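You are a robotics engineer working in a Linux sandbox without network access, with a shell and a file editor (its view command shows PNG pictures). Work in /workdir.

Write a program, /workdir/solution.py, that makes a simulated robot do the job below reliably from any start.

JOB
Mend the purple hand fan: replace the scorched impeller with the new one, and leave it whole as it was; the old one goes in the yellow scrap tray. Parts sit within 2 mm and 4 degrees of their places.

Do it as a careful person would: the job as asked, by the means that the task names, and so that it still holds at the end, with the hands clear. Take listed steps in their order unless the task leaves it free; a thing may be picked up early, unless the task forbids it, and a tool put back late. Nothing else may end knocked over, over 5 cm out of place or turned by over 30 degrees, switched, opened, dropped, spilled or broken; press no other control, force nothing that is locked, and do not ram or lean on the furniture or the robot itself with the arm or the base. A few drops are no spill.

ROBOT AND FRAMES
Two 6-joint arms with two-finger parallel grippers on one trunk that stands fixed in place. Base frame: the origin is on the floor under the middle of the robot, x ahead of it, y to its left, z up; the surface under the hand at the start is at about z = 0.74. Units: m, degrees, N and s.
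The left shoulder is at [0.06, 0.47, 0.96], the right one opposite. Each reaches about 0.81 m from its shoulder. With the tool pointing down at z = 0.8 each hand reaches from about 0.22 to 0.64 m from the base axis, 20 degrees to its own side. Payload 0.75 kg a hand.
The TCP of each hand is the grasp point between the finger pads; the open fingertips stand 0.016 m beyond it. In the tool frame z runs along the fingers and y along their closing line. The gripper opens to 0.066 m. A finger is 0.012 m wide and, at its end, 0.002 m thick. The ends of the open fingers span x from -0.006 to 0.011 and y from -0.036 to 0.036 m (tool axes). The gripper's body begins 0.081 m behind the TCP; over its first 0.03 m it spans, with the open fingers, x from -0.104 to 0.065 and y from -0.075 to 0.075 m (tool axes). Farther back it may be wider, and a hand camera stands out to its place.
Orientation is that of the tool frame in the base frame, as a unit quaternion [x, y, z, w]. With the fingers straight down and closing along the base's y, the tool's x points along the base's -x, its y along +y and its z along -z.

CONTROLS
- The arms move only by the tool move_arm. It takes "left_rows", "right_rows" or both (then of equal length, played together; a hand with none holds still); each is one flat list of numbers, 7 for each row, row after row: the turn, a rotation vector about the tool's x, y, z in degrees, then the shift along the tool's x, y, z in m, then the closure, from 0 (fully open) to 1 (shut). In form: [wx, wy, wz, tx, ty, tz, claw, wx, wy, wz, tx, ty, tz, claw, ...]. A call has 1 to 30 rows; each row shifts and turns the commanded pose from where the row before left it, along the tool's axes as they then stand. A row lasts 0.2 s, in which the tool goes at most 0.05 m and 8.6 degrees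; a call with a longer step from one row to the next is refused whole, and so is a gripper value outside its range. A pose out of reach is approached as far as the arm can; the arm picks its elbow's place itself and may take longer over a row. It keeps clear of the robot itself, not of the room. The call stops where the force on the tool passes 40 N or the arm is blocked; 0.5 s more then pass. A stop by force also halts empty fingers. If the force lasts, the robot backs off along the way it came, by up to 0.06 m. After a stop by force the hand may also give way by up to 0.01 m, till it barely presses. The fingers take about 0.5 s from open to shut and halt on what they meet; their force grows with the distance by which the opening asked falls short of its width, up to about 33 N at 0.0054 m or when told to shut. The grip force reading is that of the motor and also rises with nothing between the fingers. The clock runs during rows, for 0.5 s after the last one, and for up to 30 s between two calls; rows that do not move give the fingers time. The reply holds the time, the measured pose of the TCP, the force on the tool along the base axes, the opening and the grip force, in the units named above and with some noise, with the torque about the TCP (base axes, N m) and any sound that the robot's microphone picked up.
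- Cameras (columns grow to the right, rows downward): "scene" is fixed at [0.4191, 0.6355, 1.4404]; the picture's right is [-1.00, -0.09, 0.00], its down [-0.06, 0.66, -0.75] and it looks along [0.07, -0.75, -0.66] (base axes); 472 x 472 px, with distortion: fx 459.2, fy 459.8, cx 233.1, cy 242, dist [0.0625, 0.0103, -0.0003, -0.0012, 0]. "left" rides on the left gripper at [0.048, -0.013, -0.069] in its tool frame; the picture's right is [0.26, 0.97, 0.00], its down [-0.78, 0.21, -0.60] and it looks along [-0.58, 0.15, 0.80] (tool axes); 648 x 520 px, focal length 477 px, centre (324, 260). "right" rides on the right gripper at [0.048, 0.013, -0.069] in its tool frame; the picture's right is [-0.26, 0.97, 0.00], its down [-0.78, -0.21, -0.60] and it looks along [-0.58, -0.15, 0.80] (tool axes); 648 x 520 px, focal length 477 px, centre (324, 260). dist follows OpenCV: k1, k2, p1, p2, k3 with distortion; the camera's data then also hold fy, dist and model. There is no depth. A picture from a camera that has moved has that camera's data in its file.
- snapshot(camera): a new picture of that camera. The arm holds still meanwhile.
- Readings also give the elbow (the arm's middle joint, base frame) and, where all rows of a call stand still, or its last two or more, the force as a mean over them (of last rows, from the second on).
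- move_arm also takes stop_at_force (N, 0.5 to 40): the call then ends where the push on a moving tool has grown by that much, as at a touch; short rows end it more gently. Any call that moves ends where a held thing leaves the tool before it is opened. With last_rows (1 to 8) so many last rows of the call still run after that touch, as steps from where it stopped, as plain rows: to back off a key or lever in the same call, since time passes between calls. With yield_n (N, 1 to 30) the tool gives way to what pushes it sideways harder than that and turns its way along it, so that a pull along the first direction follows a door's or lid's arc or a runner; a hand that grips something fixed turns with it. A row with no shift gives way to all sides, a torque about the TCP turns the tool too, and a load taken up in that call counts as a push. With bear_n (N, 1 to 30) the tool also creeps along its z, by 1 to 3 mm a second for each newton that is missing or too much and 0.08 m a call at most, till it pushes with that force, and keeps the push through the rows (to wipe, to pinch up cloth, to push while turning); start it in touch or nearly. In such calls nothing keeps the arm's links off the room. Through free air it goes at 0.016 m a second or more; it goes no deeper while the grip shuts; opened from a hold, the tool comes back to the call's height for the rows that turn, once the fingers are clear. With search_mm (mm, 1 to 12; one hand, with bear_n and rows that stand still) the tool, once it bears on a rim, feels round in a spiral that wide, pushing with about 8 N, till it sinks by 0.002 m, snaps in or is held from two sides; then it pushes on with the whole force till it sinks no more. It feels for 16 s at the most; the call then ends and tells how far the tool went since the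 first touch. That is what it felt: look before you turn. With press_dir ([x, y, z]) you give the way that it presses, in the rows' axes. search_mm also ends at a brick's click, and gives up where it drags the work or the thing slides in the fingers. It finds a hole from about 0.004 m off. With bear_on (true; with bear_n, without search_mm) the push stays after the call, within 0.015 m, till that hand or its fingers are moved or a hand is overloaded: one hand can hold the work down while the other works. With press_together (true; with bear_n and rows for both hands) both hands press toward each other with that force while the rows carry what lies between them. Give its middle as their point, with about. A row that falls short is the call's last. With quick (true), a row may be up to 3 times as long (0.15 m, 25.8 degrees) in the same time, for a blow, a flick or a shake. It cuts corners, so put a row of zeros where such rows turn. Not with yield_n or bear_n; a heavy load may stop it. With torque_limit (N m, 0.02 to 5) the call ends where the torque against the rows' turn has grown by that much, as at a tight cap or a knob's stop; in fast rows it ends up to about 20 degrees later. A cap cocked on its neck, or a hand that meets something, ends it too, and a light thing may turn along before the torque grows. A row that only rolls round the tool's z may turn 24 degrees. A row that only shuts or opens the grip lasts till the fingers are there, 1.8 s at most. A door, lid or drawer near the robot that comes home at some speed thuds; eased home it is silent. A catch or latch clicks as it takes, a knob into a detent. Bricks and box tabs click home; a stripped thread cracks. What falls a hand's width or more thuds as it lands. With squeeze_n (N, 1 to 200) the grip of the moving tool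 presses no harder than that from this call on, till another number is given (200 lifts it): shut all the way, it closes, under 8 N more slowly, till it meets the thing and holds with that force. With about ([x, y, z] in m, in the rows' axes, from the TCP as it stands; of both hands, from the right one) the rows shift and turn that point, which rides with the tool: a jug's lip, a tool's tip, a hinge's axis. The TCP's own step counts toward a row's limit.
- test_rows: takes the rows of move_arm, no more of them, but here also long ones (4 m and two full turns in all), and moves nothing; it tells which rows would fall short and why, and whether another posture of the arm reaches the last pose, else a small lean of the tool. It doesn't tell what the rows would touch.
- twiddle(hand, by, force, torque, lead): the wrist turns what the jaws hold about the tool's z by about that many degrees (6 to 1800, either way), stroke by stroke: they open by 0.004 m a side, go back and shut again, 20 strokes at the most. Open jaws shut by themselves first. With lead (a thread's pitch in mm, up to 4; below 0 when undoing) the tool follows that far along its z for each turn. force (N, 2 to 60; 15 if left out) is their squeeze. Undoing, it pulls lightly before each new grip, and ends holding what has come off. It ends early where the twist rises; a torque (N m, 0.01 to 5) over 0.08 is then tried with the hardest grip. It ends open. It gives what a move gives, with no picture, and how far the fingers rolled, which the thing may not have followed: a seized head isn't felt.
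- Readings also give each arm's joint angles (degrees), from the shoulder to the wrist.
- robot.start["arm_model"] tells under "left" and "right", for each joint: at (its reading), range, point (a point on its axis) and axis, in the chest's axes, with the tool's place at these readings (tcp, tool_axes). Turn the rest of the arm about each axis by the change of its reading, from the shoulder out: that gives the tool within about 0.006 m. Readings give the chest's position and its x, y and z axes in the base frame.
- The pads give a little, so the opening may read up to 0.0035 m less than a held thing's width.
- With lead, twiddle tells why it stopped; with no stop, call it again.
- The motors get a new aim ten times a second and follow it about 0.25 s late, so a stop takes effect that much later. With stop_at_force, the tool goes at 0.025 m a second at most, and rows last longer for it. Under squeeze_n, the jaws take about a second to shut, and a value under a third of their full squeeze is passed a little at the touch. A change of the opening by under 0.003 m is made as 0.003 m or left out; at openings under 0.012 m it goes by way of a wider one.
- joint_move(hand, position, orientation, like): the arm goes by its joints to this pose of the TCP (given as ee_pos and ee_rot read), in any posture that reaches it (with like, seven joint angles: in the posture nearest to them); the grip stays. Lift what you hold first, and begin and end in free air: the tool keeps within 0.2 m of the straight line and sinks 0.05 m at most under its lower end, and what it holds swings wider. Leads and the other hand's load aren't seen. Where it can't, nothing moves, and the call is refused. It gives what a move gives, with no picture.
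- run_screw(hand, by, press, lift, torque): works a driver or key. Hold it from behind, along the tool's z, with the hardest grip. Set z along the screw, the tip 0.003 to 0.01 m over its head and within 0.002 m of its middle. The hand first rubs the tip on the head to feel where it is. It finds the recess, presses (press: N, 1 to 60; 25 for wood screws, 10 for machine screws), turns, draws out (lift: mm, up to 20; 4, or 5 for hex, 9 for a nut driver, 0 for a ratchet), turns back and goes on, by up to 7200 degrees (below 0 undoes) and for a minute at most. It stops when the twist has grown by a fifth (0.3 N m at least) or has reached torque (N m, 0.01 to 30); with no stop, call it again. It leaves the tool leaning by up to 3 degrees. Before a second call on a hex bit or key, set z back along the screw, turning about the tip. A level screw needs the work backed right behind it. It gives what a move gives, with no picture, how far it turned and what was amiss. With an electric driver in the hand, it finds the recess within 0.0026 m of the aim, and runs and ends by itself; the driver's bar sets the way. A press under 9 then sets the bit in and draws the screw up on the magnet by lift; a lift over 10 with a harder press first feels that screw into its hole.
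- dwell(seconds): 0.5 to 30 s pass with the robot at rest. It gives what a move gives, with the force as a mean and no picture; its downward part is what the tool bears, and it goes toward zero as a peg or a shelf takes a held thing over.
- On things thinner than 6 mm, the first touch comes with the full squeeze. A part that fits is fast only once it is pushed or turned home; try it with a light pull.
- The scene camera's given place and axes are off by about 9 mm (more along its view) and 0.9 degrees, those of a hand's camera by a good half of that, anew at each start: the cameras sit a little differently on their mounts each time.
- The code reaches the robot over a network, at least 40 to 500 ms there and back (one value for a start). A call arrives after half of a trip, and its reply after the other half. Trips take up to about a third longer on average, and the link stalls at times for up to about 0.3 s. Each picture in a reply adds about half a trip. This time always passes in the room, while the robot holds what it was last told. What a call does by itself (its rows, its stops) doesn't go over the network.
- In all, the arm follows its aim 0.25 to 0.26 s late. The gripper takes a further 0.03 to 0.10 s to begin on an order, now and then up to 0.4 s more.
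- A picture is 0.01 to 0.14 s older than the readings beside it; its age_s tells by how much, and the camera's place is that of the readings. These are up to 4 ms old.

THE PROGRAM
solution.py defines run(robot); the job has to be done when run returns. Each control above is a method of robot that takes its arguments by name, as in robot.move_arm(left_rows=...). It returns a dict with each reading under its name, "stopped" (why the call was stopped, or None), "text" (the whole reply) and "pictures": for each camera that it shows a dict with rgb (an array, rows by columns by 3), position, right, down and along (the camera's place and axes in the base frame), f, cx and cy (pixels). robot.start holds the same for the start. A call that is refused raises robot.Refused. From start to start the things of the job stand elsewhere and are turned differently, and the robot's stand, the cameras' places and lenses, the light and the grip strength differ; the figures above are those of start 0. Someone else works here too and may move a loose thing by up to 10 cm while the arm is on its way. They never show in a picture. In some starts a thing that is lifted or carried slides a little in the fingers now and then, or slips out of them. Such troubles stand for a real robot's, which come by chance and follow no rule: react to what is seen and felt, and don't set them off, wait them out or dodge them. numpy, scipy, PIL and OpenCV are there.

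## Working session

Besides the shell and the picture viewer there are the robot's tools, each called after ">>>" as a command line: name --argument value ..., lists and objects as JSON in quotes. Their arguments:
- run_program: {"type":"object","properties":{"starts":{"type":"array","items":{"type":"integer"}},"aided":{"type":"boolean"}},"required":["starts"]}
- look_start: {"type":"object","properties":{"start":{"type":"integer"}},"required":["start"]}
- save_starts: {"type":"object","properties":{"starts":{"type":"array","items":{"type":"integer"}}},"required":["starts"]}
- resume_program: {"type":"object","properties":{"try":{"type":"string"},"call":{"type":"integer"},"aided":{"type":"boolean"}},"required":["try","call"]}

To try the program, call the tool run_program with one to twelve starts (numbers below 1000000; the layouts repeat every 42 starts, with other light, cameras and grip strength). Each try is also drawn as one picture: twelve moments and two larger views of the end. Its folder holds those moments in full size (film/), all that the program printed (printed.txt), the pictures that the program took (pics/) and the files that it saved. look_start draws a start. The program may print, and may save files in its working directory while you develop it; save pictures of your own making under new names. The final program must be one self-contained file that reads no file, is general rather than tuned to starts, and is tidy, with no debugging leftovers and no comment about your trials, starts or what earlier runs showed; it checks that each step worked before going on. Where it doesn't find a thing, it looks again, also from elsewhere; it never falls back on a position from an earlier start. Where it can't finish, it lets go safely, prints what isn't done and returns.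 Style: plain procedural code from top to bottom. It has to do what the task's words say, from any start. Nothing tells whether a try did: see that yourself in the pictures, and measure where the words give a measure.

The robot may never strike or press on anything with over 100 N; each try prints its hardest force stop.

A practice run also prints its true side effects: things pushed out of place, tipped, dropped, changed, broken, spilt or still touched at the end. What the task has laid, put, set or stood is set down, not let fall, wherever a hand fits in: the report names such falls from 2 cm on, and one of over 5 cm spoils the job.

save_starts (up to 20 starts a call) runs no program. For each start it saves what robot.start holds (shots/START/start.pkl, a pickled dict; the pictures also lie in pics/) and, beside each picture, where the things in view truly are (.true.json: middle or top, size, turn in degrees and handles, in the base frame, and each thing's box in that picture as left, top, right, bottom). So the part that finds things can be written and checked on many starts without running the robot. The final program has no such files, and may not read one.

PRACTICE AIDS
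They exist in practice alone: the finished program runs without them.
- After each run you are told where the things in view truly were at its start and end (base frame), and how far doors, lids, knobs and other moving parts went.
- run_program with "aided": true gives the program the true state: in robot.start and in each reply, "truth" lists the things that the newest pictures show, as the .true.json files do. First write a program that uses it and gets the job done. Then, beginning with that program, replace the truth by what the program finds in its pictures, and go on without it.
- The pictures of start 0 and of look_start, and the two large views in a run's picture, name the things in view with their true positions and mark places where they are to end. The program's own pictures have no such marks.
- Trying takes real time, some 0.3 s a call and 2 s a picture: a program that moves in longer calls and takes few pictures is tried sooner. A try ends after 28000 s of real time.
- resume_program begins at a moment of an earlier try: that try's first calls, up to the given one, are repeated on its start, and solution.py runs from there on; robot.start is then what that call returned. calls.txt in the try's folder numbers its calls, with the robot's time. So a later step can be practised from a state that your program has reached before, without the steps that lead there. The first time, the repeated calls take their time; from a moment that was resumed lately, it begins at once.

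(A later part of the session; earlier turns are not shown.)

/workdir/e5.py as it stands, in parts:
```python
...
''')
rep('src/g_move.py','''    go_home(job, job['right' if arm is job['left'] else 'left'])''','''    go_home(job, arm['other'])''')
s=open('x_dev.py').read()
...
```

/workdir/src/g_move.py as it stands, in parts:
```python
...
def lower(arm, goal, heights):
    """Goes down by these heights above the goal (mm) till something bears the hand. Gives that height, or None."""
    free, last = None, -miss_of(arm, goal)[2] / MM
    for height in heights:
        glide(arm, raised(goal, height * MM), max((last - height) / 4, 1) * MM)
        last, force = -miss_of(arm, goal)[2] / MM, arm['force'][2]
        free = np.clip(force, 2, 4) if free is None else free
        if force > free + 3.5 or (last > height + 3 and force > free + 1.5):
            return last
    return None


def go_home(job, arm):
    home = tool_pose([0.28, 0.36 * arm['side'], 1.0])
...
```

```bash
cd /workdir; python3 - <<'E'
p='src/g_move.py';s=open(p).read()
old="""            return last
    return None


def go_home"""
new="""            return last
    return last if last > heights[-1] + 9 else None


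def go_home"""
assert s.count(old)==1
open(p,'w').write(s.replace(old,new))
E
./build.sh; awk 'length>120' solution.py | wc -l; grep -n "note(\|pickle\|open(\|truth" solution.py; wc solution.py; cp solution.py v/solution_028.py; cat src/c_vision.py src/f_find.py
```

```text
0
 1750 10840 82293 solution.py


# ---------------------------------------------------------------- fitting outlines to pictures

LIGHT, PURPLE, TEAL, BLUE, YELLOW = range(5)
MIXES = np.array([[0.33, 0.34, 0.33], [0.7, -1.4, 0.7], [-1.0, 0.5, 0.5], [-1.2, 0.0, 1.2], [0.6, 0.4, -1.0]], 'f4')


def make_view(picture, opening=OPEN):
    """A picture split into the colour layers in which outlines are sought."""
    rgb = picture['rgb'].astype('f4')
    layers = cv2.GaussianBlur(rgb, (0, 0), 0.8) @ MIXES.T / max(np.percentile(rgb.mean(2), 75), 40.0)
    return {'rgb': rgb, 'layers': np.ascontiguousarray(layers.transpose(2, 0, 1), 'f4'), 'f': picture['f'],
            'centre': np.array([picture['cx'], picture['cy']]) - 0.5, 'opening': opening,
            'free': np.ones(rgb.shape[:2], 'u1')}


def project(view, points):
    """Pixels of points given in the camera's axes."""
    return points[..., :2] / np.maximum(points[..., 2:], 0.005) * view['f'] + view['centre']


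def sample(image, pixels):
    pixels = pixels.astype('f4')
    return cv2.remap(image, pixels[..., 0], pixels[..., 1], cv2.INTER_LINEAR, borderMode=cv2.BORDER_REPLICATE)


def in_sight(view, pixels):
    """Which pixels lie inside the picture and are not covered by the fingers."""
    height, width = view['free'].shape
    column, row = np.round(pixels[..., 0]).astype(int), np.round(pixels[..., 1]).astype(int)
    inside = (column > 3) & (column < width - 4) & (row > 3) & (row < height - 4)
    return inside & (view['free'][row.clip(0, height - 1), column.clip(0, width - 1)] > 0)


def edges(points, tangents, layer, keep=None):
    """Edge samples (mm in, m out): place, direction and the layer that is higher on the edge's left."""
    points = np.asarray(points, float)
    tangents = np.broadcast_to(tangents, points.shape)
    table = np.c_[points * MM, tangents / np.linalg.norm(tangents, axis=1, keepdims=True), np.full(len(points), layer)]
    return table if keep is None else table[keep]


def line(start, end, layer, count):
    start, end = np.array(start, float), np.array(end, float)
    return edges(start + np.outer((np.arange(count) + 0.5) / count, end - start), end - start, layer)


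def ring(radius, z, layer, count, sense=1, eye=None, side=0, margin=0.2):
    """A level circle, higher inside (sense 1) or outside; side 1 keeps the part facing the eye, -1 the rest."""
    angle = (np.arange(count) + 0.5) * 2 * np.pi / count
    out = np.c_[np.cos(angle), np.sin(angle), 0 * angle]
    points = out * radius + UP * z
    keep = None
    if side:
        sight = (eye - points)[:, :2]
        keep = side * (sight * out[:, :2]).sum(1) > margin * np.linalg.norm(sight, axis=1)
    return edges(points, sense * np.cross(UP, out), layer, keep)


def flanks(radius, low, high, layer, count, eye):
    """The two outline edges of an upright cylinder."""
    spread = np.arccos(min(radius / max(length(eye[:2]), 1e-6), 1.0))
    if spread < 0.3:
        return np.zeros((0, 7))
    found = []
    for sense in (1, -1):
        angle = np.arctan2(eye[1], eye[0]) + sense * spread
        ends = [[radius * np.cos(angle), radius * np.sin(angle), z] for z in (low, high)][::sense]
        found.append(line(*ends, layer, count))
    return np.vstack(found)


def hidden_by(points, eye, solids):
    """Which points lie behind one of the solids: (pose, radius or half sizes, low, high), sizes in mm."""
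    hidden = np.zeros(len(points), bool)
    for pose, size, low, high in solids:
        to_solid = inverse(pose)
        start = carry(to_solid, points) / MM
        way = carry(to_solid, eye) / MM - start
        way[np.abs(way) < 1e-9] = 1e-9
        spans = [np.sort((np.array([low, high]) - start[:, 2:]) / way[:, 2:])]
        if np.isscalar(size):
            a, b = (way[:, :2] ** 2).sum(1), (way[:, :2] * start[:, :2]).sum(1)
            root = np.sqrt(np.maximum(b * b - a * ((start[:, :2] ** 2).sum(1) - size ** 2), 0))
            spans.append(np.c_[(-b - root) / a, (-b + root) / a])
        else:
            spans += [np.sort((np.array([-size[k], size[k]]) - start[:, k:k + 1]) / way[:, k:k + 1]) for k in (0, 1)]
        spans = np.array(spans)
        hidden |= np.maximum(spans[..., 0].max(0), 0) < np.minimum(spans[..., 1].min(0), 1)
    return hidden


def outline(view, shape, pose, solids=()):
    """The edge samples of a shape (at a pose in the camera's axes) that can be seen, their pixels and normals."""
    table = shape(inverse(pose)[:3, 3] / MM)
    points = carry(pose, table[:, :3])
    pixels = project(view, points)
    along = project(view, carry(pose, table[:, :3] + 1e-4 * table[:, 3:6])) - pixels
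    normals = np.c_[along[:, 1], -along[:, 0]] / (np.linalg.norm(along, axis=1, keepdims=True) + 1e-12)
    keep = in_sight(view, pixels) & ~hidden_by(points, np.zeros(3), solids) & (points[:, 2] > 0.02)
    return table[keep], pixels[keep], normals[keep]


def nearest_steps(view, layer, pixels, normals, reach):
    """For each sample the clearest nearby step of its layer along the normal: its offset and its clearness."""
    offsets = np.arange(-reach - 1, reach + 1.1, 0.5)
    spots = pixels[:, None] + normals[:, None] * offsets[None, :, None]
    across = np.c_[-normals[:, 1], normals[:, 0]][:, None]
    profile = np.zeros(spots.shape[:2], 'f4')
    for k in np.unique(layer):
        strips = [sample(view['layers'][k], (spots + aside * across)[layer == k]) for aside in (-1.2, 0, 1.2)]
        profile[layer == k] = np.mean(strips, axis=0)
    slope, offsets = profile[:, 2:] - profile[:, :-2], offsets[1:-1]
    peak = (slope[:, 1:-1] >= slope[:, :-2]) & (slope[:, 1:-1] > slope[:, 2:])
    worth = peak * np.sqrt(np.maximum(slope[:, 1:-1], 0)) * (1 - 0.5 * (offsets[1:-1] / (reach + 1)) ** 2)
    best, rows = worth.argmax(1) + 1, np.arange(len(slope))
    before, top, after = slope[rows, best - 1], slope[rows, best], slope[rows, best + 1]
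    fine = np.clip(0.25 * (before - after) / np.minimum(before - 2 * top + after, -1e-6), -0.5, 0.5)
    return offsets[best] + fine, np.clip((top - 0.012) / 0.03, 0, 1) * (worth.max(1) > 0)


def fit(scene, spread, start=None, reaches=(8, 6, 4, 3, 2, 2)):
    """Fits parameters so that outlines lie on the edges in the pictures.

    scene(x) lists (view, shape, pose in the camera's axes, solids that hide it); spread is the doubt about each
    parameter beforehand. Gives the parameters, each outline's share and count of matched samples, and the doubt left.
    """
    spread = np.asarray(spread, float)
    x = np.zeros(len(spread)) if start is None else np.array(start, float)
    for reach in reaches:
        seen = []
        for view, shape, pose, solids in scene(x):
            table, pixels, normals = outline(view, shape, pose, solids)
            offset, clear = np.zeros(0), np.zeros(0)
            if len(table):
                offset, clear = nearest_steps(view, table[:, 6].astype(int), pixels, normals, reach)
            seen.append((table[:, :3], pixels + normals * offset[:, None], normals, clear))

        def misses(y):
            return np.concatenate([((project(item[0], carry(item[2], points)) - target) * normals).sum(1)
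                                   for item, (points, target, normals, _) in zip(scene(y), seen)])

        clear = np.concatenate([item[3] for item in seen])
        miss = misses(x)
        slopes = np.array([(misses(x + 1e-3 * step) - miss) / 1e-3 for step in np.diag(spread)]).T
        step, width = np.zeros(len(x)), 0.25 * reach
        for _ in range(6):
            weight = clear / (1 + ((miss + slopes @ step) / (2 * width)) ** 2) ** 2 / (1.0 + width ** 2)
            normal = slopes.T @ (slopes * weight[:, None]) + np.eye(len(x))
            step = -np.linalg.solve(normal, slopes.T @ (weight * miss) + x / spread)
        x = x + step * spread
    matched = np.split((np.abs(misses(x)) < 1.0) & (clear > 0.2), np.cumsum([len(item[3]) for item in seen])[:-1])
    return {'x': x, 'share': [m.mean() if len(m) else 0.0 for m in matched], 'count': [int(m.sum()) for m in matched],
            'total': [len(m) for m in matched], 'doubt': np.sqrt(np.diag(np.linalg.inv(normal))) * spread}


def best_shift(view, shapes, reach, blur=2.5):
    """Slides outlines (shape, pose, solids) over the picture: the best score and its shift in pixels."""
    key = ('slopes', blur)
    if key not in view:
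        soft = [cv2.GaussianBlur(layer, (0, 0), blur) * blur for layer in view['layers']]
        view[key] = [np.dstack([cv2.Sobel(s, cv2.CV_32F, 1, 0), cv2.Sobel(s, cv2.CV_32F, 0, 1)]) / 8 for s in soft]
    whole = dict(view, free=np.ones_like(view['free']))
    parts = [outline(whole, *item) for item in shapes]
    table, pixels, normals = (np.concatenate([part[k] for part in parts]) for k in range(3))
    if len(table) < 10:
        return -1.0, np.zeros(2)
    thin = slice(None, None, len(table) // 220 + 1)
    layer, pixels, normals = table[thin, 6].astype(int), pixels[thin], normals[thin]
    steps = np.arange(-reach, reach + 0.1, blur)
    shifts = np.stack(np.meshgrid(steps, steps), -1).reshape(-1, 2)
    score = np.zeros(len(shifts))
    for k in np.unique(layer):
        spots = shifts[:, None] + pixels[layer == k]
        slope = sample(view[key][k], spots)
        along = (slope * normals[layer == k]).sum(2) / (np.linalg.norm(slope, axis=2) + 0.03)
        score += (along * np.abs(along) * in_sight(view, spots)).sum(1)
    return score.max() / len(layer), shifts[score.argmax()]


# ---------------------------------------------------------------- finding the things
# folds: how often a thing looks the same in one turn; spins: whether any of these turns is its proper one;
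# area: the size of its patch of colour; seat: the height of its foot on the fan; entry: the height above the seat
# from which it has to be aligned; grip: the height of the fingertips above its foot; width: the opening when it is
# held; asides: how far (degrees) the hand may stand turned from its usual heading when it seats the part.

IMPELLER = {'radius': 19, 'height': 14, 'folds': 7, 'spins': True, 'area': (350, 1600), 'seat': 44, 'entry': 10,
            'grip': 3, 'width': 34.5, 'opening': 50, 'squeeze': 28, 'asides': (0, 25.7, -25.7)}
THINGS = {
    'cup': {'shape': cup_shape, 'colour': 'grey',
            'radius': 31, 'height': 27.5, 'folds': 12, 'spins': False, 'area': (500, 6500), 'seat': 42, 'entry': 6,
            'grip': 8, 'width': 60, 'opening': 66, 'squeeze': 28, 'asides': (0, 10, -10)},
    'duct': {'shape': duct_shape, 'colour': 'teal',
             'radius': 27, 'height': 26, 'folds': 3, 'spins': False, 'area': (800, 3500), 'seat': 39, 'entry': 8,
             'grip': 10, 'width': 47, 'opening': 62, 'squeeze': 20, 'asides': (0, 15, -15, 30, -30)},
    'old impeller': dict(IMPELLER, shape=old_impeller_shape, colour='brown'),
    'new impeller': dict(IMPELLER, shape=new_impeller_shape, colour='teal'),
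    'tray': {'shape': tray_shape, 'colour': 'yellow',
             'radius': (55, 40), 'height': 25, 'folds': 2, 'area': (3000, 16000)},
}


def shape_of(name, place):
    return lambda eye: THINGS[name]['shape'](eye, place)


def solids_of(name, pose):
    """What a thing at this pose hides."""
    if name == 'duct':
        return [(pose, 23.6, 0, 25.5), (pose, 25.8, 0, 3)]
    return [(pose, THINGS[name]['radius'], 0, THINGS[name]['height'])]


def held_solids(arm):
    """What the part in the hand hides, in the camera's axes."""
    return solids_of(arm['held']['name'], inverse(arm['camera']) @ arm['held']['pose']) if arm['held'] else []


def seat_of(job, name):
    """The pose in which a part belongs on the fan."""
    return job['fixture'] @ job['body'] @ frame(UP * THINGS[name]['seat'] * MM)


def fan_outlines(view, fixture, body, top, offset):
    """Outlines of the uppermost part, the body and the fixture, from poses in the camera's axes."""
    solids, found = held_solids(view['arm']), []
    if top:
        part = body @ nudged(frame(UP * THINGS[top]['seat'] * MM), offset)
        found = [(shape_of(top, 'fan'), part, solids)]
        solids = solids + [(pose, 0.98 * size, low, high) for pose, size, low, high in solids_of(top, part)]
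    handle = (body @ frame([0, -0.092, 0]), (18, 53), 23, 46)
    return [(fixture_shape, fixture, solids + [handle, (body, 30, 5, 41)]),
            (lambda eye: body_shape(eye, top), body, solids + [(body, 27.5, 5, 33)])] + found


def fit_fan(job, view, top, doubt, reach, play=0.3):
    """Fits the camera's pose (doubt in mm and degrees), the body's place in the fixture and the top part's offset."""
    camera, twist = camera_of(view), np.r_[np.zeros(5), job['twists'].get(top, 0.0)]

    def outlines(x):
        fixture = inverse(nudged(camera, x[:6])) @ job['fixture']
        return fan_outlines(view, fixture, fixture @ upright([x[6], x[7], 0], x[8]) @ job['body'], top, x[9:] + twist)

    trials = []
    for roll in np.arange(-(doubt[1] // 3), doubt[1] // 3 + 1) * 4 * DEG:
        score, shift = best_shift(view, outlines(np.r_[np.zeros(3), camera[:3, 2] * roll, np.zeros(9)]), reach)
        trials.append((score, camera[:3, :3] @ turn_vector(turn(UP * roll) @ swung(view, shift))))
    start = np.r_[np.zeros(3), max(trials, key=lambda trial: trial[0])[1], np.zeros(9)]
    spread = np.r_[POSE_STEP * np.repeat(doubt, 3), MM, MM, 0.5 * DEG, POSE_STEP * play * [1, 1, 1, 2, 2, 4]]
    reaches = (10, 8, 6) * (1 + reach // 40) + (4, 3, 2, 2)
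    result = fit(lambda x: [(view, *item) for item in outlines(x)], spread, start, reaches)
    x = result['x']
    tool = nudged(camera, x[:6]) @ inverse(view['arm']['camera'])
    body = upright([x[6], x[7], 0], x[8]) @ job['body']
    return dict(result, bias=difference(tool, view['read']), body=body, offset=x[9:] + twist)


def spot_fan(job, view):
    """Looks for the whole fan among the purple patches: how well it fits and the tool's pose in the fixture's axes."""
    to_camera, best = inverse(camera_of(view)), (0, None)
    for points, area in patches(view, 'purple', 0.035):
        if not 2500 < area < 16000:
            continue
        middle, trials = points.mean(0), []
        along = np.linalg.svd(points - middle, full_matrices=False)[2][0]
        for yaw in np.r_[-15:16:5, 165:196:5] * DEG:
            way = turn(UP * yaw) @ along
            head = middle + way * (np.percentile((points - middle) @ way, 99) - 0.031)
            guess = upright([*head[:2], TABLE], np.arctan2(-way[0], way[1]))
            outlines = fan_outlines(view, to_camera @ guess, to_camera @ guess, 'cup', np.zeros(6))
            trials.append((best_shift(view, outlines, 40)[0], guess))
        guess = max(trials, key=lambda trial: trial[0])[1]
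        result = fit_fan(dict(job, fixture=guess), view, 'cup', (15, 6), 40)
        if min(result['share']) > 0.4 and sum(result['count']) > best[0]:
            best = (sum(result['count']), inverse(guess) @ nudged(view['read'], result['bias']))
    return best


def lug_turn(view, pose):
    """How far the duct is turned from this pose, told by a lug on the near side of its flange; 0 if no lug shows."""
    pose = inverse(camera_of(view)) @ pose
    table, pixels, normals = outline(view, lambda eye: ring(25.67, 0, TEAL, 240, 1, eye, 1, 0.1), pose)
    if len(table) < 60 or length(pose[:3, 3]) > 0.3:
        return 0.0
    offset, clear = nearest_steps(view, table[:, 6].astype(int), pixels, normals, 6)
    standout = ((project(view, carry(pose, table[:, :3] * 27 / 25.67 + UP * 0.57 * MM)) - pixels) * normals).sum(1)
    angle, trials = np.arctan2(table[:, 1], table[:, 0]), []
    smooth = np.c_[np.ones(len(angle)), np.cos(angle), np.sin(angle), np.cos(2 * angle), np.sin(2 * angle)]
    for yaw in np.arange(-60, 60) * DEG:
        lug = np.clip(6.2 - np.abs(wrapped(angle - yaw - 30 * DEG, 120 * DEG)) / (1.5 * DEG), 0, 1)
        terms = np.c_[lug * standout, smooth]
        shares = np.linalg.lstsq(terms * clear[:, None], offset * clear, rcond=None)[0]
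        trials.append((length((terms @ shares - offset) * clear), shares[0], yaw))
    miss, size, yaw = min(trials)
    return yaw if 0.75 < size < 1.7 and miss < 0.68 * np.median([trial[0] for trial in trials]) else 0.0


def fit_shape(view, shape, to_camera, pose, doubt, reaches, solids=()):
    """Fits one shape, starting from a pose with this doubt (mm and degrees). Gives the fit with the pose found."""
    result = fit(lambda x: [(view, shape, to_camera @ nudged(pose, x), solids)], POSE_STEP * doubt, None,
                 reaches + (4, 3, 2, 2))
    return dict(result, pose=nudged(pose, result['x']))


def match_thing(view, name, guess, reach):
    """Fits a thing that stands on the table near the guess (reach in m): its pose and how well it fits."""
    to_camera, shape, solids = inverse(camera_of(view)), shape_of(name, 'table'), held_solids(view['arm'])
    height, period = THINGS[name]['height'] * MM / 2, 2 * np.pi / THINGS[name]['folds']
    middle = carry(guess, UP * height)
    reach = min(reach * view['f'] / length(carry(to_camera, middle)), 110)
    trials = []
    for yaw in np.linspace(-period / 2, period / 2, max(4, int(period / (12 * DEG))), endpoint=False):
        pose = guess @ upright([0, 0, 0], yaw)
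        score, shift = best_shift(view, [(shape, to_camera @ pose, solids)], reach, max(2.5, reach / 20))
        shifted = on_level(view, pixels_of(view, middle) + shift, middle[2] - TABLE)[0]
        trials.append((score, frame(shifted - middle) @ pose))
    best = (0, 0.0, guess, False)
    for _, pose in sorted(trials, key=lambda trial: -trial[0])[:3]:
        result = fit_shape(view, shape, to_camera, pose, [8, 8, 5, 1.5, 1.5, 10], (12, 8, 6), solids)
        if result['count'][0] > best[0]:
            best = (result['count'][0], result['share'][0], result['pose'], result['doubt'][5] < 2 * DEG)
    count, share, pose, yaw_seen = best
    turned = yaw_of(pose) - yaw_of(guess)
    pose = pose @ upright([0, 0, 0], yaw_seen * wrapped(turned, period) - turned)
    if name == 'duct':
        pose = pose @ upright([0, 0, 0], lug_turn(view, pose))
    return pose, share if count >= 25 else 0.0


def spot_thing(job, views, name):
    """Looks for a loose thing among the patches of its colour. Gives its pose, or None."""
    thing, last = THINGS[name], job['places'].get(name)
    taken = [pose for other, pose in job['places'].items() if other != name and other != 'tray']
    best, found = 0.55, None
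    for view in views:
        for points, area in patches(view, thing['colour'], thing['height'] * MM / 2):
            place = np.r_[points.mean(0)[:2], TABLE]
            if thing['area'][0] < area < thing['area'][1] and length(place - job['fixture'][:3, 3]) > 0.04:
                pose, share = match_thing(view, name, upright(place, 0 if last is None else yaw_of(last)), 0.035)
                if share > best and all(length((pose - other)[:2, 3]) > 0.025 for other in taken):
                    best, found = share, pose
    return found


def sight_fan(job, view, doubt=(3, 1.5), reach=25, play=0.3):
    """Corrects the arm's bias and the body's place by a view of the fan. Gives the fit."""
    top = job['fitted'][-1] if job['fitted'] else None
    result = fit_fan(job, view, top, doubt, reach, play)
    shares = [share for share, total in zip(result['share'][1:], result['total'][1:]) if total >= 15]
    enough = sum(result['count']) > (6 if view['arm']['held'] else 35)
    result['good'] = enough and max(result['share'][:2]) > 0.6 and min(shares, default=1) > 0.35
    if result['good']:
        view['arm']['bias'], job['body'] = result['bias'], result['body']
    return result


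def sight_held(view):
    """Measures how the held part sits between the fingers. Tells whether it is seen there."""
    held, to_camera = view['arm']['held'], inverse(view['arm']['camera'])
    shape, pinch = shape_of(held['name'], 'hand'), frame([0.003, 0, 0.01])
    guesses = [pinch @ frame([dx, 0, dz], turn([0, tip * DEG, 0])) @ inverse(pinch) @ held['pose']
               for dx in (0, -0.004, 0.004) for dz in (0, 0.003, 0.006) for tip in (0, -8, 8, -16, 16)]
    guesses[1:] = sorted(guesses[1:], key=lambda pose: -best_shift(view, [(shape, to_camera @ pose, ())], 8, 4.0)[0])
    best = None
    for pose in guesses[:4]:
        result = fit_shape(view, shape, to_camera, pose, [3, 2, 3, 2, 4, 4], (14, 10, 6))
        if best is None or result['count'][0] > best['count'][0] + 3:
            best = result
    if best['share'][0] > 0.55:
        held['pose'] = best['pose']
    return best['share'][0] > 0.55
```

```bash
cd /workdir; cat src/h_survey.py src/i_plan.py
```

```text
# ---------------------------------------------------------------- surveying the table

HEADING, LEAN = -45 * DEG, 15 * DEG     # how the left hand stands at the fan's head, in the fixture's axes
LOOKOUTS = [[(0.25, 0.22, -8), (0.25, 0.04, -8)], [(0.3, 0.12, -20), (0.42, 0.2, -10), (0.25, 0.34, -8)]]


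def take_pictures(job, arm, lookouts):
    """Pictures of the table from above, each with the tool's pose as read."""
    pictures = []
    for x, y, lean in lookouts:
        pose = tool_pose([x, y * arm['side'], 1.0], -15 * DEG * arm['side'], lean * DEG)
        if job['fixture'] is None:
            glide(arm, pose)
        else:
            travel(job, arm, pose)
        pictures.append((snapshot(arm), arm['read']))
    return pictures


def first_views(job, arm):
    """Calibrates the hand's camera and gives its views of the table."""
    pictures = []
    for lookouts in LOOKOUTS:
        pictures += take_pictures(job, arm, lookouts)
        if calibrate_camera(arm, [picture for picture, _ in pictures]):
            views = [view_of(arm, *item) for item in pictures]
            arm['table'] = table_colour(views)
            go_home(job, arm)
            return views
    raise Trouble('the %s camera does not show its fingers' % arm['hand'])


def place_fixture(job, views):
    """Notes roughly where the fan's fixture is and how far each tool lies from its readings. Tells whether it shows."""
    sightings = [(*spot_fan(job, view), view) for view in views]
    sightings = sorted([sighting for sighting in sightings if sighting[0]], key=lambda sighting: sighting[0])
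    if not sightings:
        return False
    _, tool, view = sightings[-1]
    yaw = yaw_of(view['read'] @ inverse(tool))
    job['fixture'] = upright([*(view['read'][:3, 3] - turn(UP * yaw) @ tool[:3, 3])[:2], TABLE], yaw)
    for _, tool, view in sightings:
        view['arm']['bias'] = difference(job['fixture'] @ tool, view['read'])
    return True


def anchor_fixture(job):
    """Sets the fixture's place and yaw so that the left tool's true places agree best with its readings."""
    arm, pairs = job['left'], []
    for offset in ((-95, -35, 170), (-80, 50, 150), (-15, 55, 170), (-130, 20, 210), (-60, 100, 200), (-110, -60, 220)):
        pose = job['fixture'] @ tool_pose(np.array(offset) * MM, HEADING, 10 * DEG)
        if len(pairs) < 3 and ease_of(arm, as_read(arm, pose[None]))[0] > 6 * DEG:
            travel(job, arm, pose)
            if sight_fan(job, look(arm), (15, 6), 90)['good']:
                pairs.append((arm['read'][:2, 3], true_pose(arm)[:2, 3]))
    if len(pairs) < 3:
        raise Trouble('the left hand does not see the fan clearly')
    read, true = (np.array(pairs) @ [1, 1j]).T
    spin = np.vdot(true - true.mean(), read - read.mean())
    shift = read.mean() - spin / abs(spin) * true.mean()
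    change = upright([shift.real, shift.imag, 0], np.angle(spin))
    job['fixture'] = change @ job['fixture']
    arm['bias'] = difference(change @ true_pose(arm), arm['read'])


def survey(job):
    """Finds the fan, the tray, the new impeller and the bare parts of the table."""
    left, right = job['left'], job['right']
    go_home(job, left)
    views = first_views(job, right) + first_views(job, left)
    for arm in (left, right, None):
        if place_fixture(job, views):
            break
        if arm is None:
            raise Trouble('the fan is not found')
        views += [view_of(arm, *item) for item in take_pictures(job, arm, LOOKOUTS[1])]
        go_home(job, arm)
    anchor_fixture(job)
    go_home(job, left)
    neck = carry(job['fixture'], [0, -0.03, 0.03])
    if not any(sight_fan(job, look_at(job, right, neck, far), (15, 6), 90)['good'] for far in (0.27, 0.33, 0.22)):
        raise Trouble('the right hand does not see the fan clearly')
    job['bare'] = bare_table(views)
    for name in ('tray', 'new impeller'):
        if not note_thing(job, views, name) and not search(job, name):
            raise Trouble('the %s is not found' % name)


def note_thing(job, views, name):
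    """Notes where a loose thing is, if the views show it. Tells whether they do."""
    pose = spot_thing(job, views, name)
    if pose is not None:
        job['places'][name] = pose
    return pose is not None


def search(job, name):
    """Looks for a loose thing from above, with either hand, and notes where the others are now."""
    last = job['places'].get(name)
    arms = [job['left'], job['right']][::-1 if last is not None and last[1, 3] < -0.05 else 1]
    for lookouts in LOOKOUTS:
        for arm in arms:
            make_way(job, arm)
            views = [view_of(arm, *item) for item in take_pictures(job, arm, lookouts)]
            for other in set(job['places']) - {name}:
                note_thing(job, views, other)
            if note_thing(job, views, name):
                return True
    return False


def look_at(job, arm, place, distance):
    """Looks at a place from about this distance, past whatever the hand holds."""
    ray, liked, options = UP, 10, []
    if arm['held']:
        ray, liked, distance = turn([-15 * DEG, 0, 0]) @ UP, 0, 0.28
    for lean in range(0, 41, 5):
        for aside in (0, -20, 20):
            for stretch in (1, 1.25, 1.5):
                tool = tool_pose([0, 0, 0], azimuth_of(arm, place) + aside * DEG, lean * DEG)
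                pose = frame(place - carry(tool @ arm['camera'], ray * distance * stretch)) @ tool
                cost = abs(lean - liked) / 3 + abs(aside) / 10 + 20 * (stretch - 1)
                options.append((cost, raised(pose, -0.015), pose))
    _, pose = ranked(job, arm, options, arm['opening'], obstacles(job))[0]
    if pose is not None:
        travel(job, arm, pose)
    return look(arm)


def locate(job, name, arm=None):
    """Makes sure where a loose thing is now: first from near by, then all over the table. Gives the near view."""
    for _ in range(3):
        place = job['places'][name][:3, 3]
        eye = arm or (job['left'] if span(job['left'], place) < 0.65 else nearer_arm(job, place))
        make_way(job, eye)
        view = look_at(job, eye, np.r_[place[:2], TABLE + 0.012], 0.23 if name == 'tray' else 0.17)
        pose, share = match_thing(view, name, upright([*place[:2], TABLE], yaw_of(job['places'][name])), 0.025)
        if share > 0.6:
            job['places'][name] = pose
            return view
        if note_thing(job, [view], name):
            continue
        if eye['held']:
            park(job, eye)
            search(job, name)
            raise Trouble('the %s is not where it was' % name)
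        if not search(job, name):
            break
    raise Trouble('the %s is not found' % name)


# ---------------------------------------------------------------- choosing grips and places

def grip_on(name, pose, heading, lean):
    """The tool's pose for gripping a part that stands at this pose; the heading counts from the part's own axes."""
    return grip_pose(carry(pose, UP * THINGS[name]['grip'] * MM), yaw_of(pose) + heading, lean)


def held_with(name, heading, lean):
    """The part's pose in the tool's axes under such a grip."""
    return inverse(grip_on(name, np.eye(4), heading, lean))


def heading_in(held):
    """The tool's heading in the axes of the part that it holds."""
    return yaw_of(inverse(held) @ tool_pose([0, 0, 0]))


def fitting_grip(job, name, pose):
    """The left hand's best grip on a part at this pose that also suits the head: its cost and (arm, heading, lean)."""
    arm, thing, prisms = job['left'], THINGS[name], obstacles(job, name)
    opening, period = thing['opening'] * MM, 2 * np.pi / thing['folds']
    grips = [(HEADING + aside * DEG, lean * DEG) for aside in thing['asides'] for lean in range(0, 31, 5)]
    options = [(abs(heading - HEADING) / (6 * DEG) + abs(lean - LEAN) / (3 * DEG),
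                grip_on(name, seat_of(job, name), heading, lean), (heading, lean)) for heading, lean in grips]
    azimuth, choices = azimuth_of(arm, pose[:3, 3]) - yaw_of(pose), []
    for cost, (heading, lean) in ranked(job, arm, options, opening, prisms[:1])[:-1]:
        for fold in range(thing['folds']):
            turned = heading + fold * period
            aside, other_way = abs(wrapped(turned - azimuth)), fold > 0 and not thing['spins']
            if aside < 70 * DEG:
                choices.append((cost + aside / (10 * DEG) + 25 * other_way, grip_on(name, pose, turned, lean),
                                (arm, turned, lean)))
    return ranked(job, arm, choices, opening, prisms)[0]


def tray_place(job, arm, held):
    """How this hand best lays the impeller that it holds so into the tray: the cost and the tool's pose."""
    tray = job['places']['tray']
    tray = upright([*tray[:2, 3], TABLE + np.clip(tray[2, 3] - TABLE, -0.006, 0.006)], yaw_of(tray))
    prisms = [prism for prism in obstacles(job, 'old impeller') if prism[1] != THINGS['tray']['radius']]
    prisms += [(tray @ frame([x * MM, y * MM, 0]), size, 19) for sign in (1, -1)
               for x, y, size in ((sign * 71, 0, (20, 76)), (0, sign * 56, (91, 20)))]
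    azimuth, options = azimuth_of(arm, tray[:3, 3]), []
    for aside in (0, -15, 15, -30, 30):
        for tip in range(0, 31, 5):
            axes = turn(UP * (azimuth + aside * DEG)) @ turn([0, -tip * DEG, 0]) @ turn(-UP * heading_in(held))
            tool = frame(UP * (4 + 0.33 * tip) * MM, axes) @ inverse(held)
            for x in (-22, -11, 0, 11, 22):
                for y in (-8, 0, 8):
                    pose = frame(carry(tray, [x * MM, y * MM, 0])) @ tool
                    options.append((abs(x) / 8 + abs(y) / 3 + abs(aside) / 15 + tip / 2.5, pose, pose))
    return ranked(job, arm, options, 0.042, prisms)[0]


def table_grips(job, name, pose):
    """For either hand and each lean the best grip on a part at this pose, as (cost, (arm, heading, lean))."""
    prisms, best = obstacles(job, name), {}
    for arm in (job['left'], job['right']):
        azimuth = azimuth_of(arm, pose[:3, 3]) - yaw_of(pose)
        grips = [(azimuth + aside * DEG, lean * DEG) for aside in range(-60, 61, 10) for lean in range(0, 46, 5)]
        options = [(abs(heading - azimuth) / (10 * DEG) + abs(lean - LEAN) / (3 * DEG),
                    grip_on(name, pose, heading, lean), (arm, heading, lean)) for heading, lean in grips]
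        for cost, grip in ranked(job, arm, options, THINGS[name]['opening'] * MM, prisms)[:-1]:
            best.setdefault((arm['hand'], grip[2]), (cost, grip))
    return list(best.values())


def scrap_grip(job, pose, known):
    """The best grip on the old impeller at this pose for laying it in the tray; known keeps the costs at the tray."""
    def onward(grip):
        arm, heading, lean = grip
        if (arm['hand'], lean) not in known:
            known[arm['hand'], lean] = tray_place(job, arm, held_with('old impeller', heading, lean))[0]
        return known[arm['hand'], lean]

    return cheapest(table_grips(job, 'old impeller', pose), onward)


def free_spots(job, arm, name, held, taker):
    """Poses on the bare table, with their costs, where a hand that holds a part so can leave it for the taker."""
    thing, prisms = THINGS[name], obstacles(job, name)
    cells = GRID[::3, ::3].reshape(-1, 3)
    bare = job['bare'][::3, ::3].ravel() - thing['radius']
    clear = np.min([gaps(cells, prism)[0] for prism in prisms], axis=0) - thing['radius']
    other = np.linalg.norm((cells - taker['points'][0])[:, :2], axis=1)
    costs = np.linalg.norm((cells - job['fixture'][:3, 3])[:, :2], axis=1) / 0.03 + np.maximum(other - 0.58, 0) / 0.006
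    costs += np.maximum(25 - bare, 0) / 2 + np.maximum(35 - clear, 0) / 2
    usable, options = (bare > 8) & (clear > 12) & (costs < 30), []
    heading, tool = heading_in(held), inverse(held)
    for cell, cost in zip(cells[usable], costs[usable]):
        for aside in (0, -25, 25):
            pose = upright(cell, azimuth_of(arm, cell) + aside * DEG - heading)
            options.append((cost + abs(aside) / 10, pose @ tool, pose))
    return ranked(job, arm, options, thing['opening'] * MM, prisms)


def relay_grip(job, name, pose):
    """The best grip of either hand on a part at this pose for bringing it nearer to the left hand, or None."""
    def onward(grip):
        arm, heading, lean = grip
        return free_spots(job, arm, name, held_with(name, heading, lean), job['left'])[0][0]

    return cheapest(table_grips(job, name, pose), onward)[1]


def holding_pose(job):
    """The right tool's pose on the handle that leaves the left hand room at the head."""
    place, options = carry(job['fixture'], np.array([0, -72, 47]) * MM), []
    working = np.vstack([carry(raised(grip_on('cup', seat_of(job, 'cup'), HEADING, LEAN), height), hand_points(OPEN))
                         for height in (0, 0.025, 0.05, 0.075)])
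    for heading in range(40, 121, 10):
        for lean in range(20, 51, 5):
            pose = grip_pose(place, heading * DEG, lean * DEG, 90 * DEG)
            crowded = 2 * max(45 - distance_between(carry(pose, hand_points(0)), working), 0)
            options.append((abs(lean - 40) / 2 + abs(heading - 80) / 5 + crowded, raised(pose, 0.012), pose))
    _, pose = ranked(job, job['right'], options, 0, obstacles(job))[0]
    if pose is None:
        raise Trouble('the right hand cannot reach the handle')
    return pose
```

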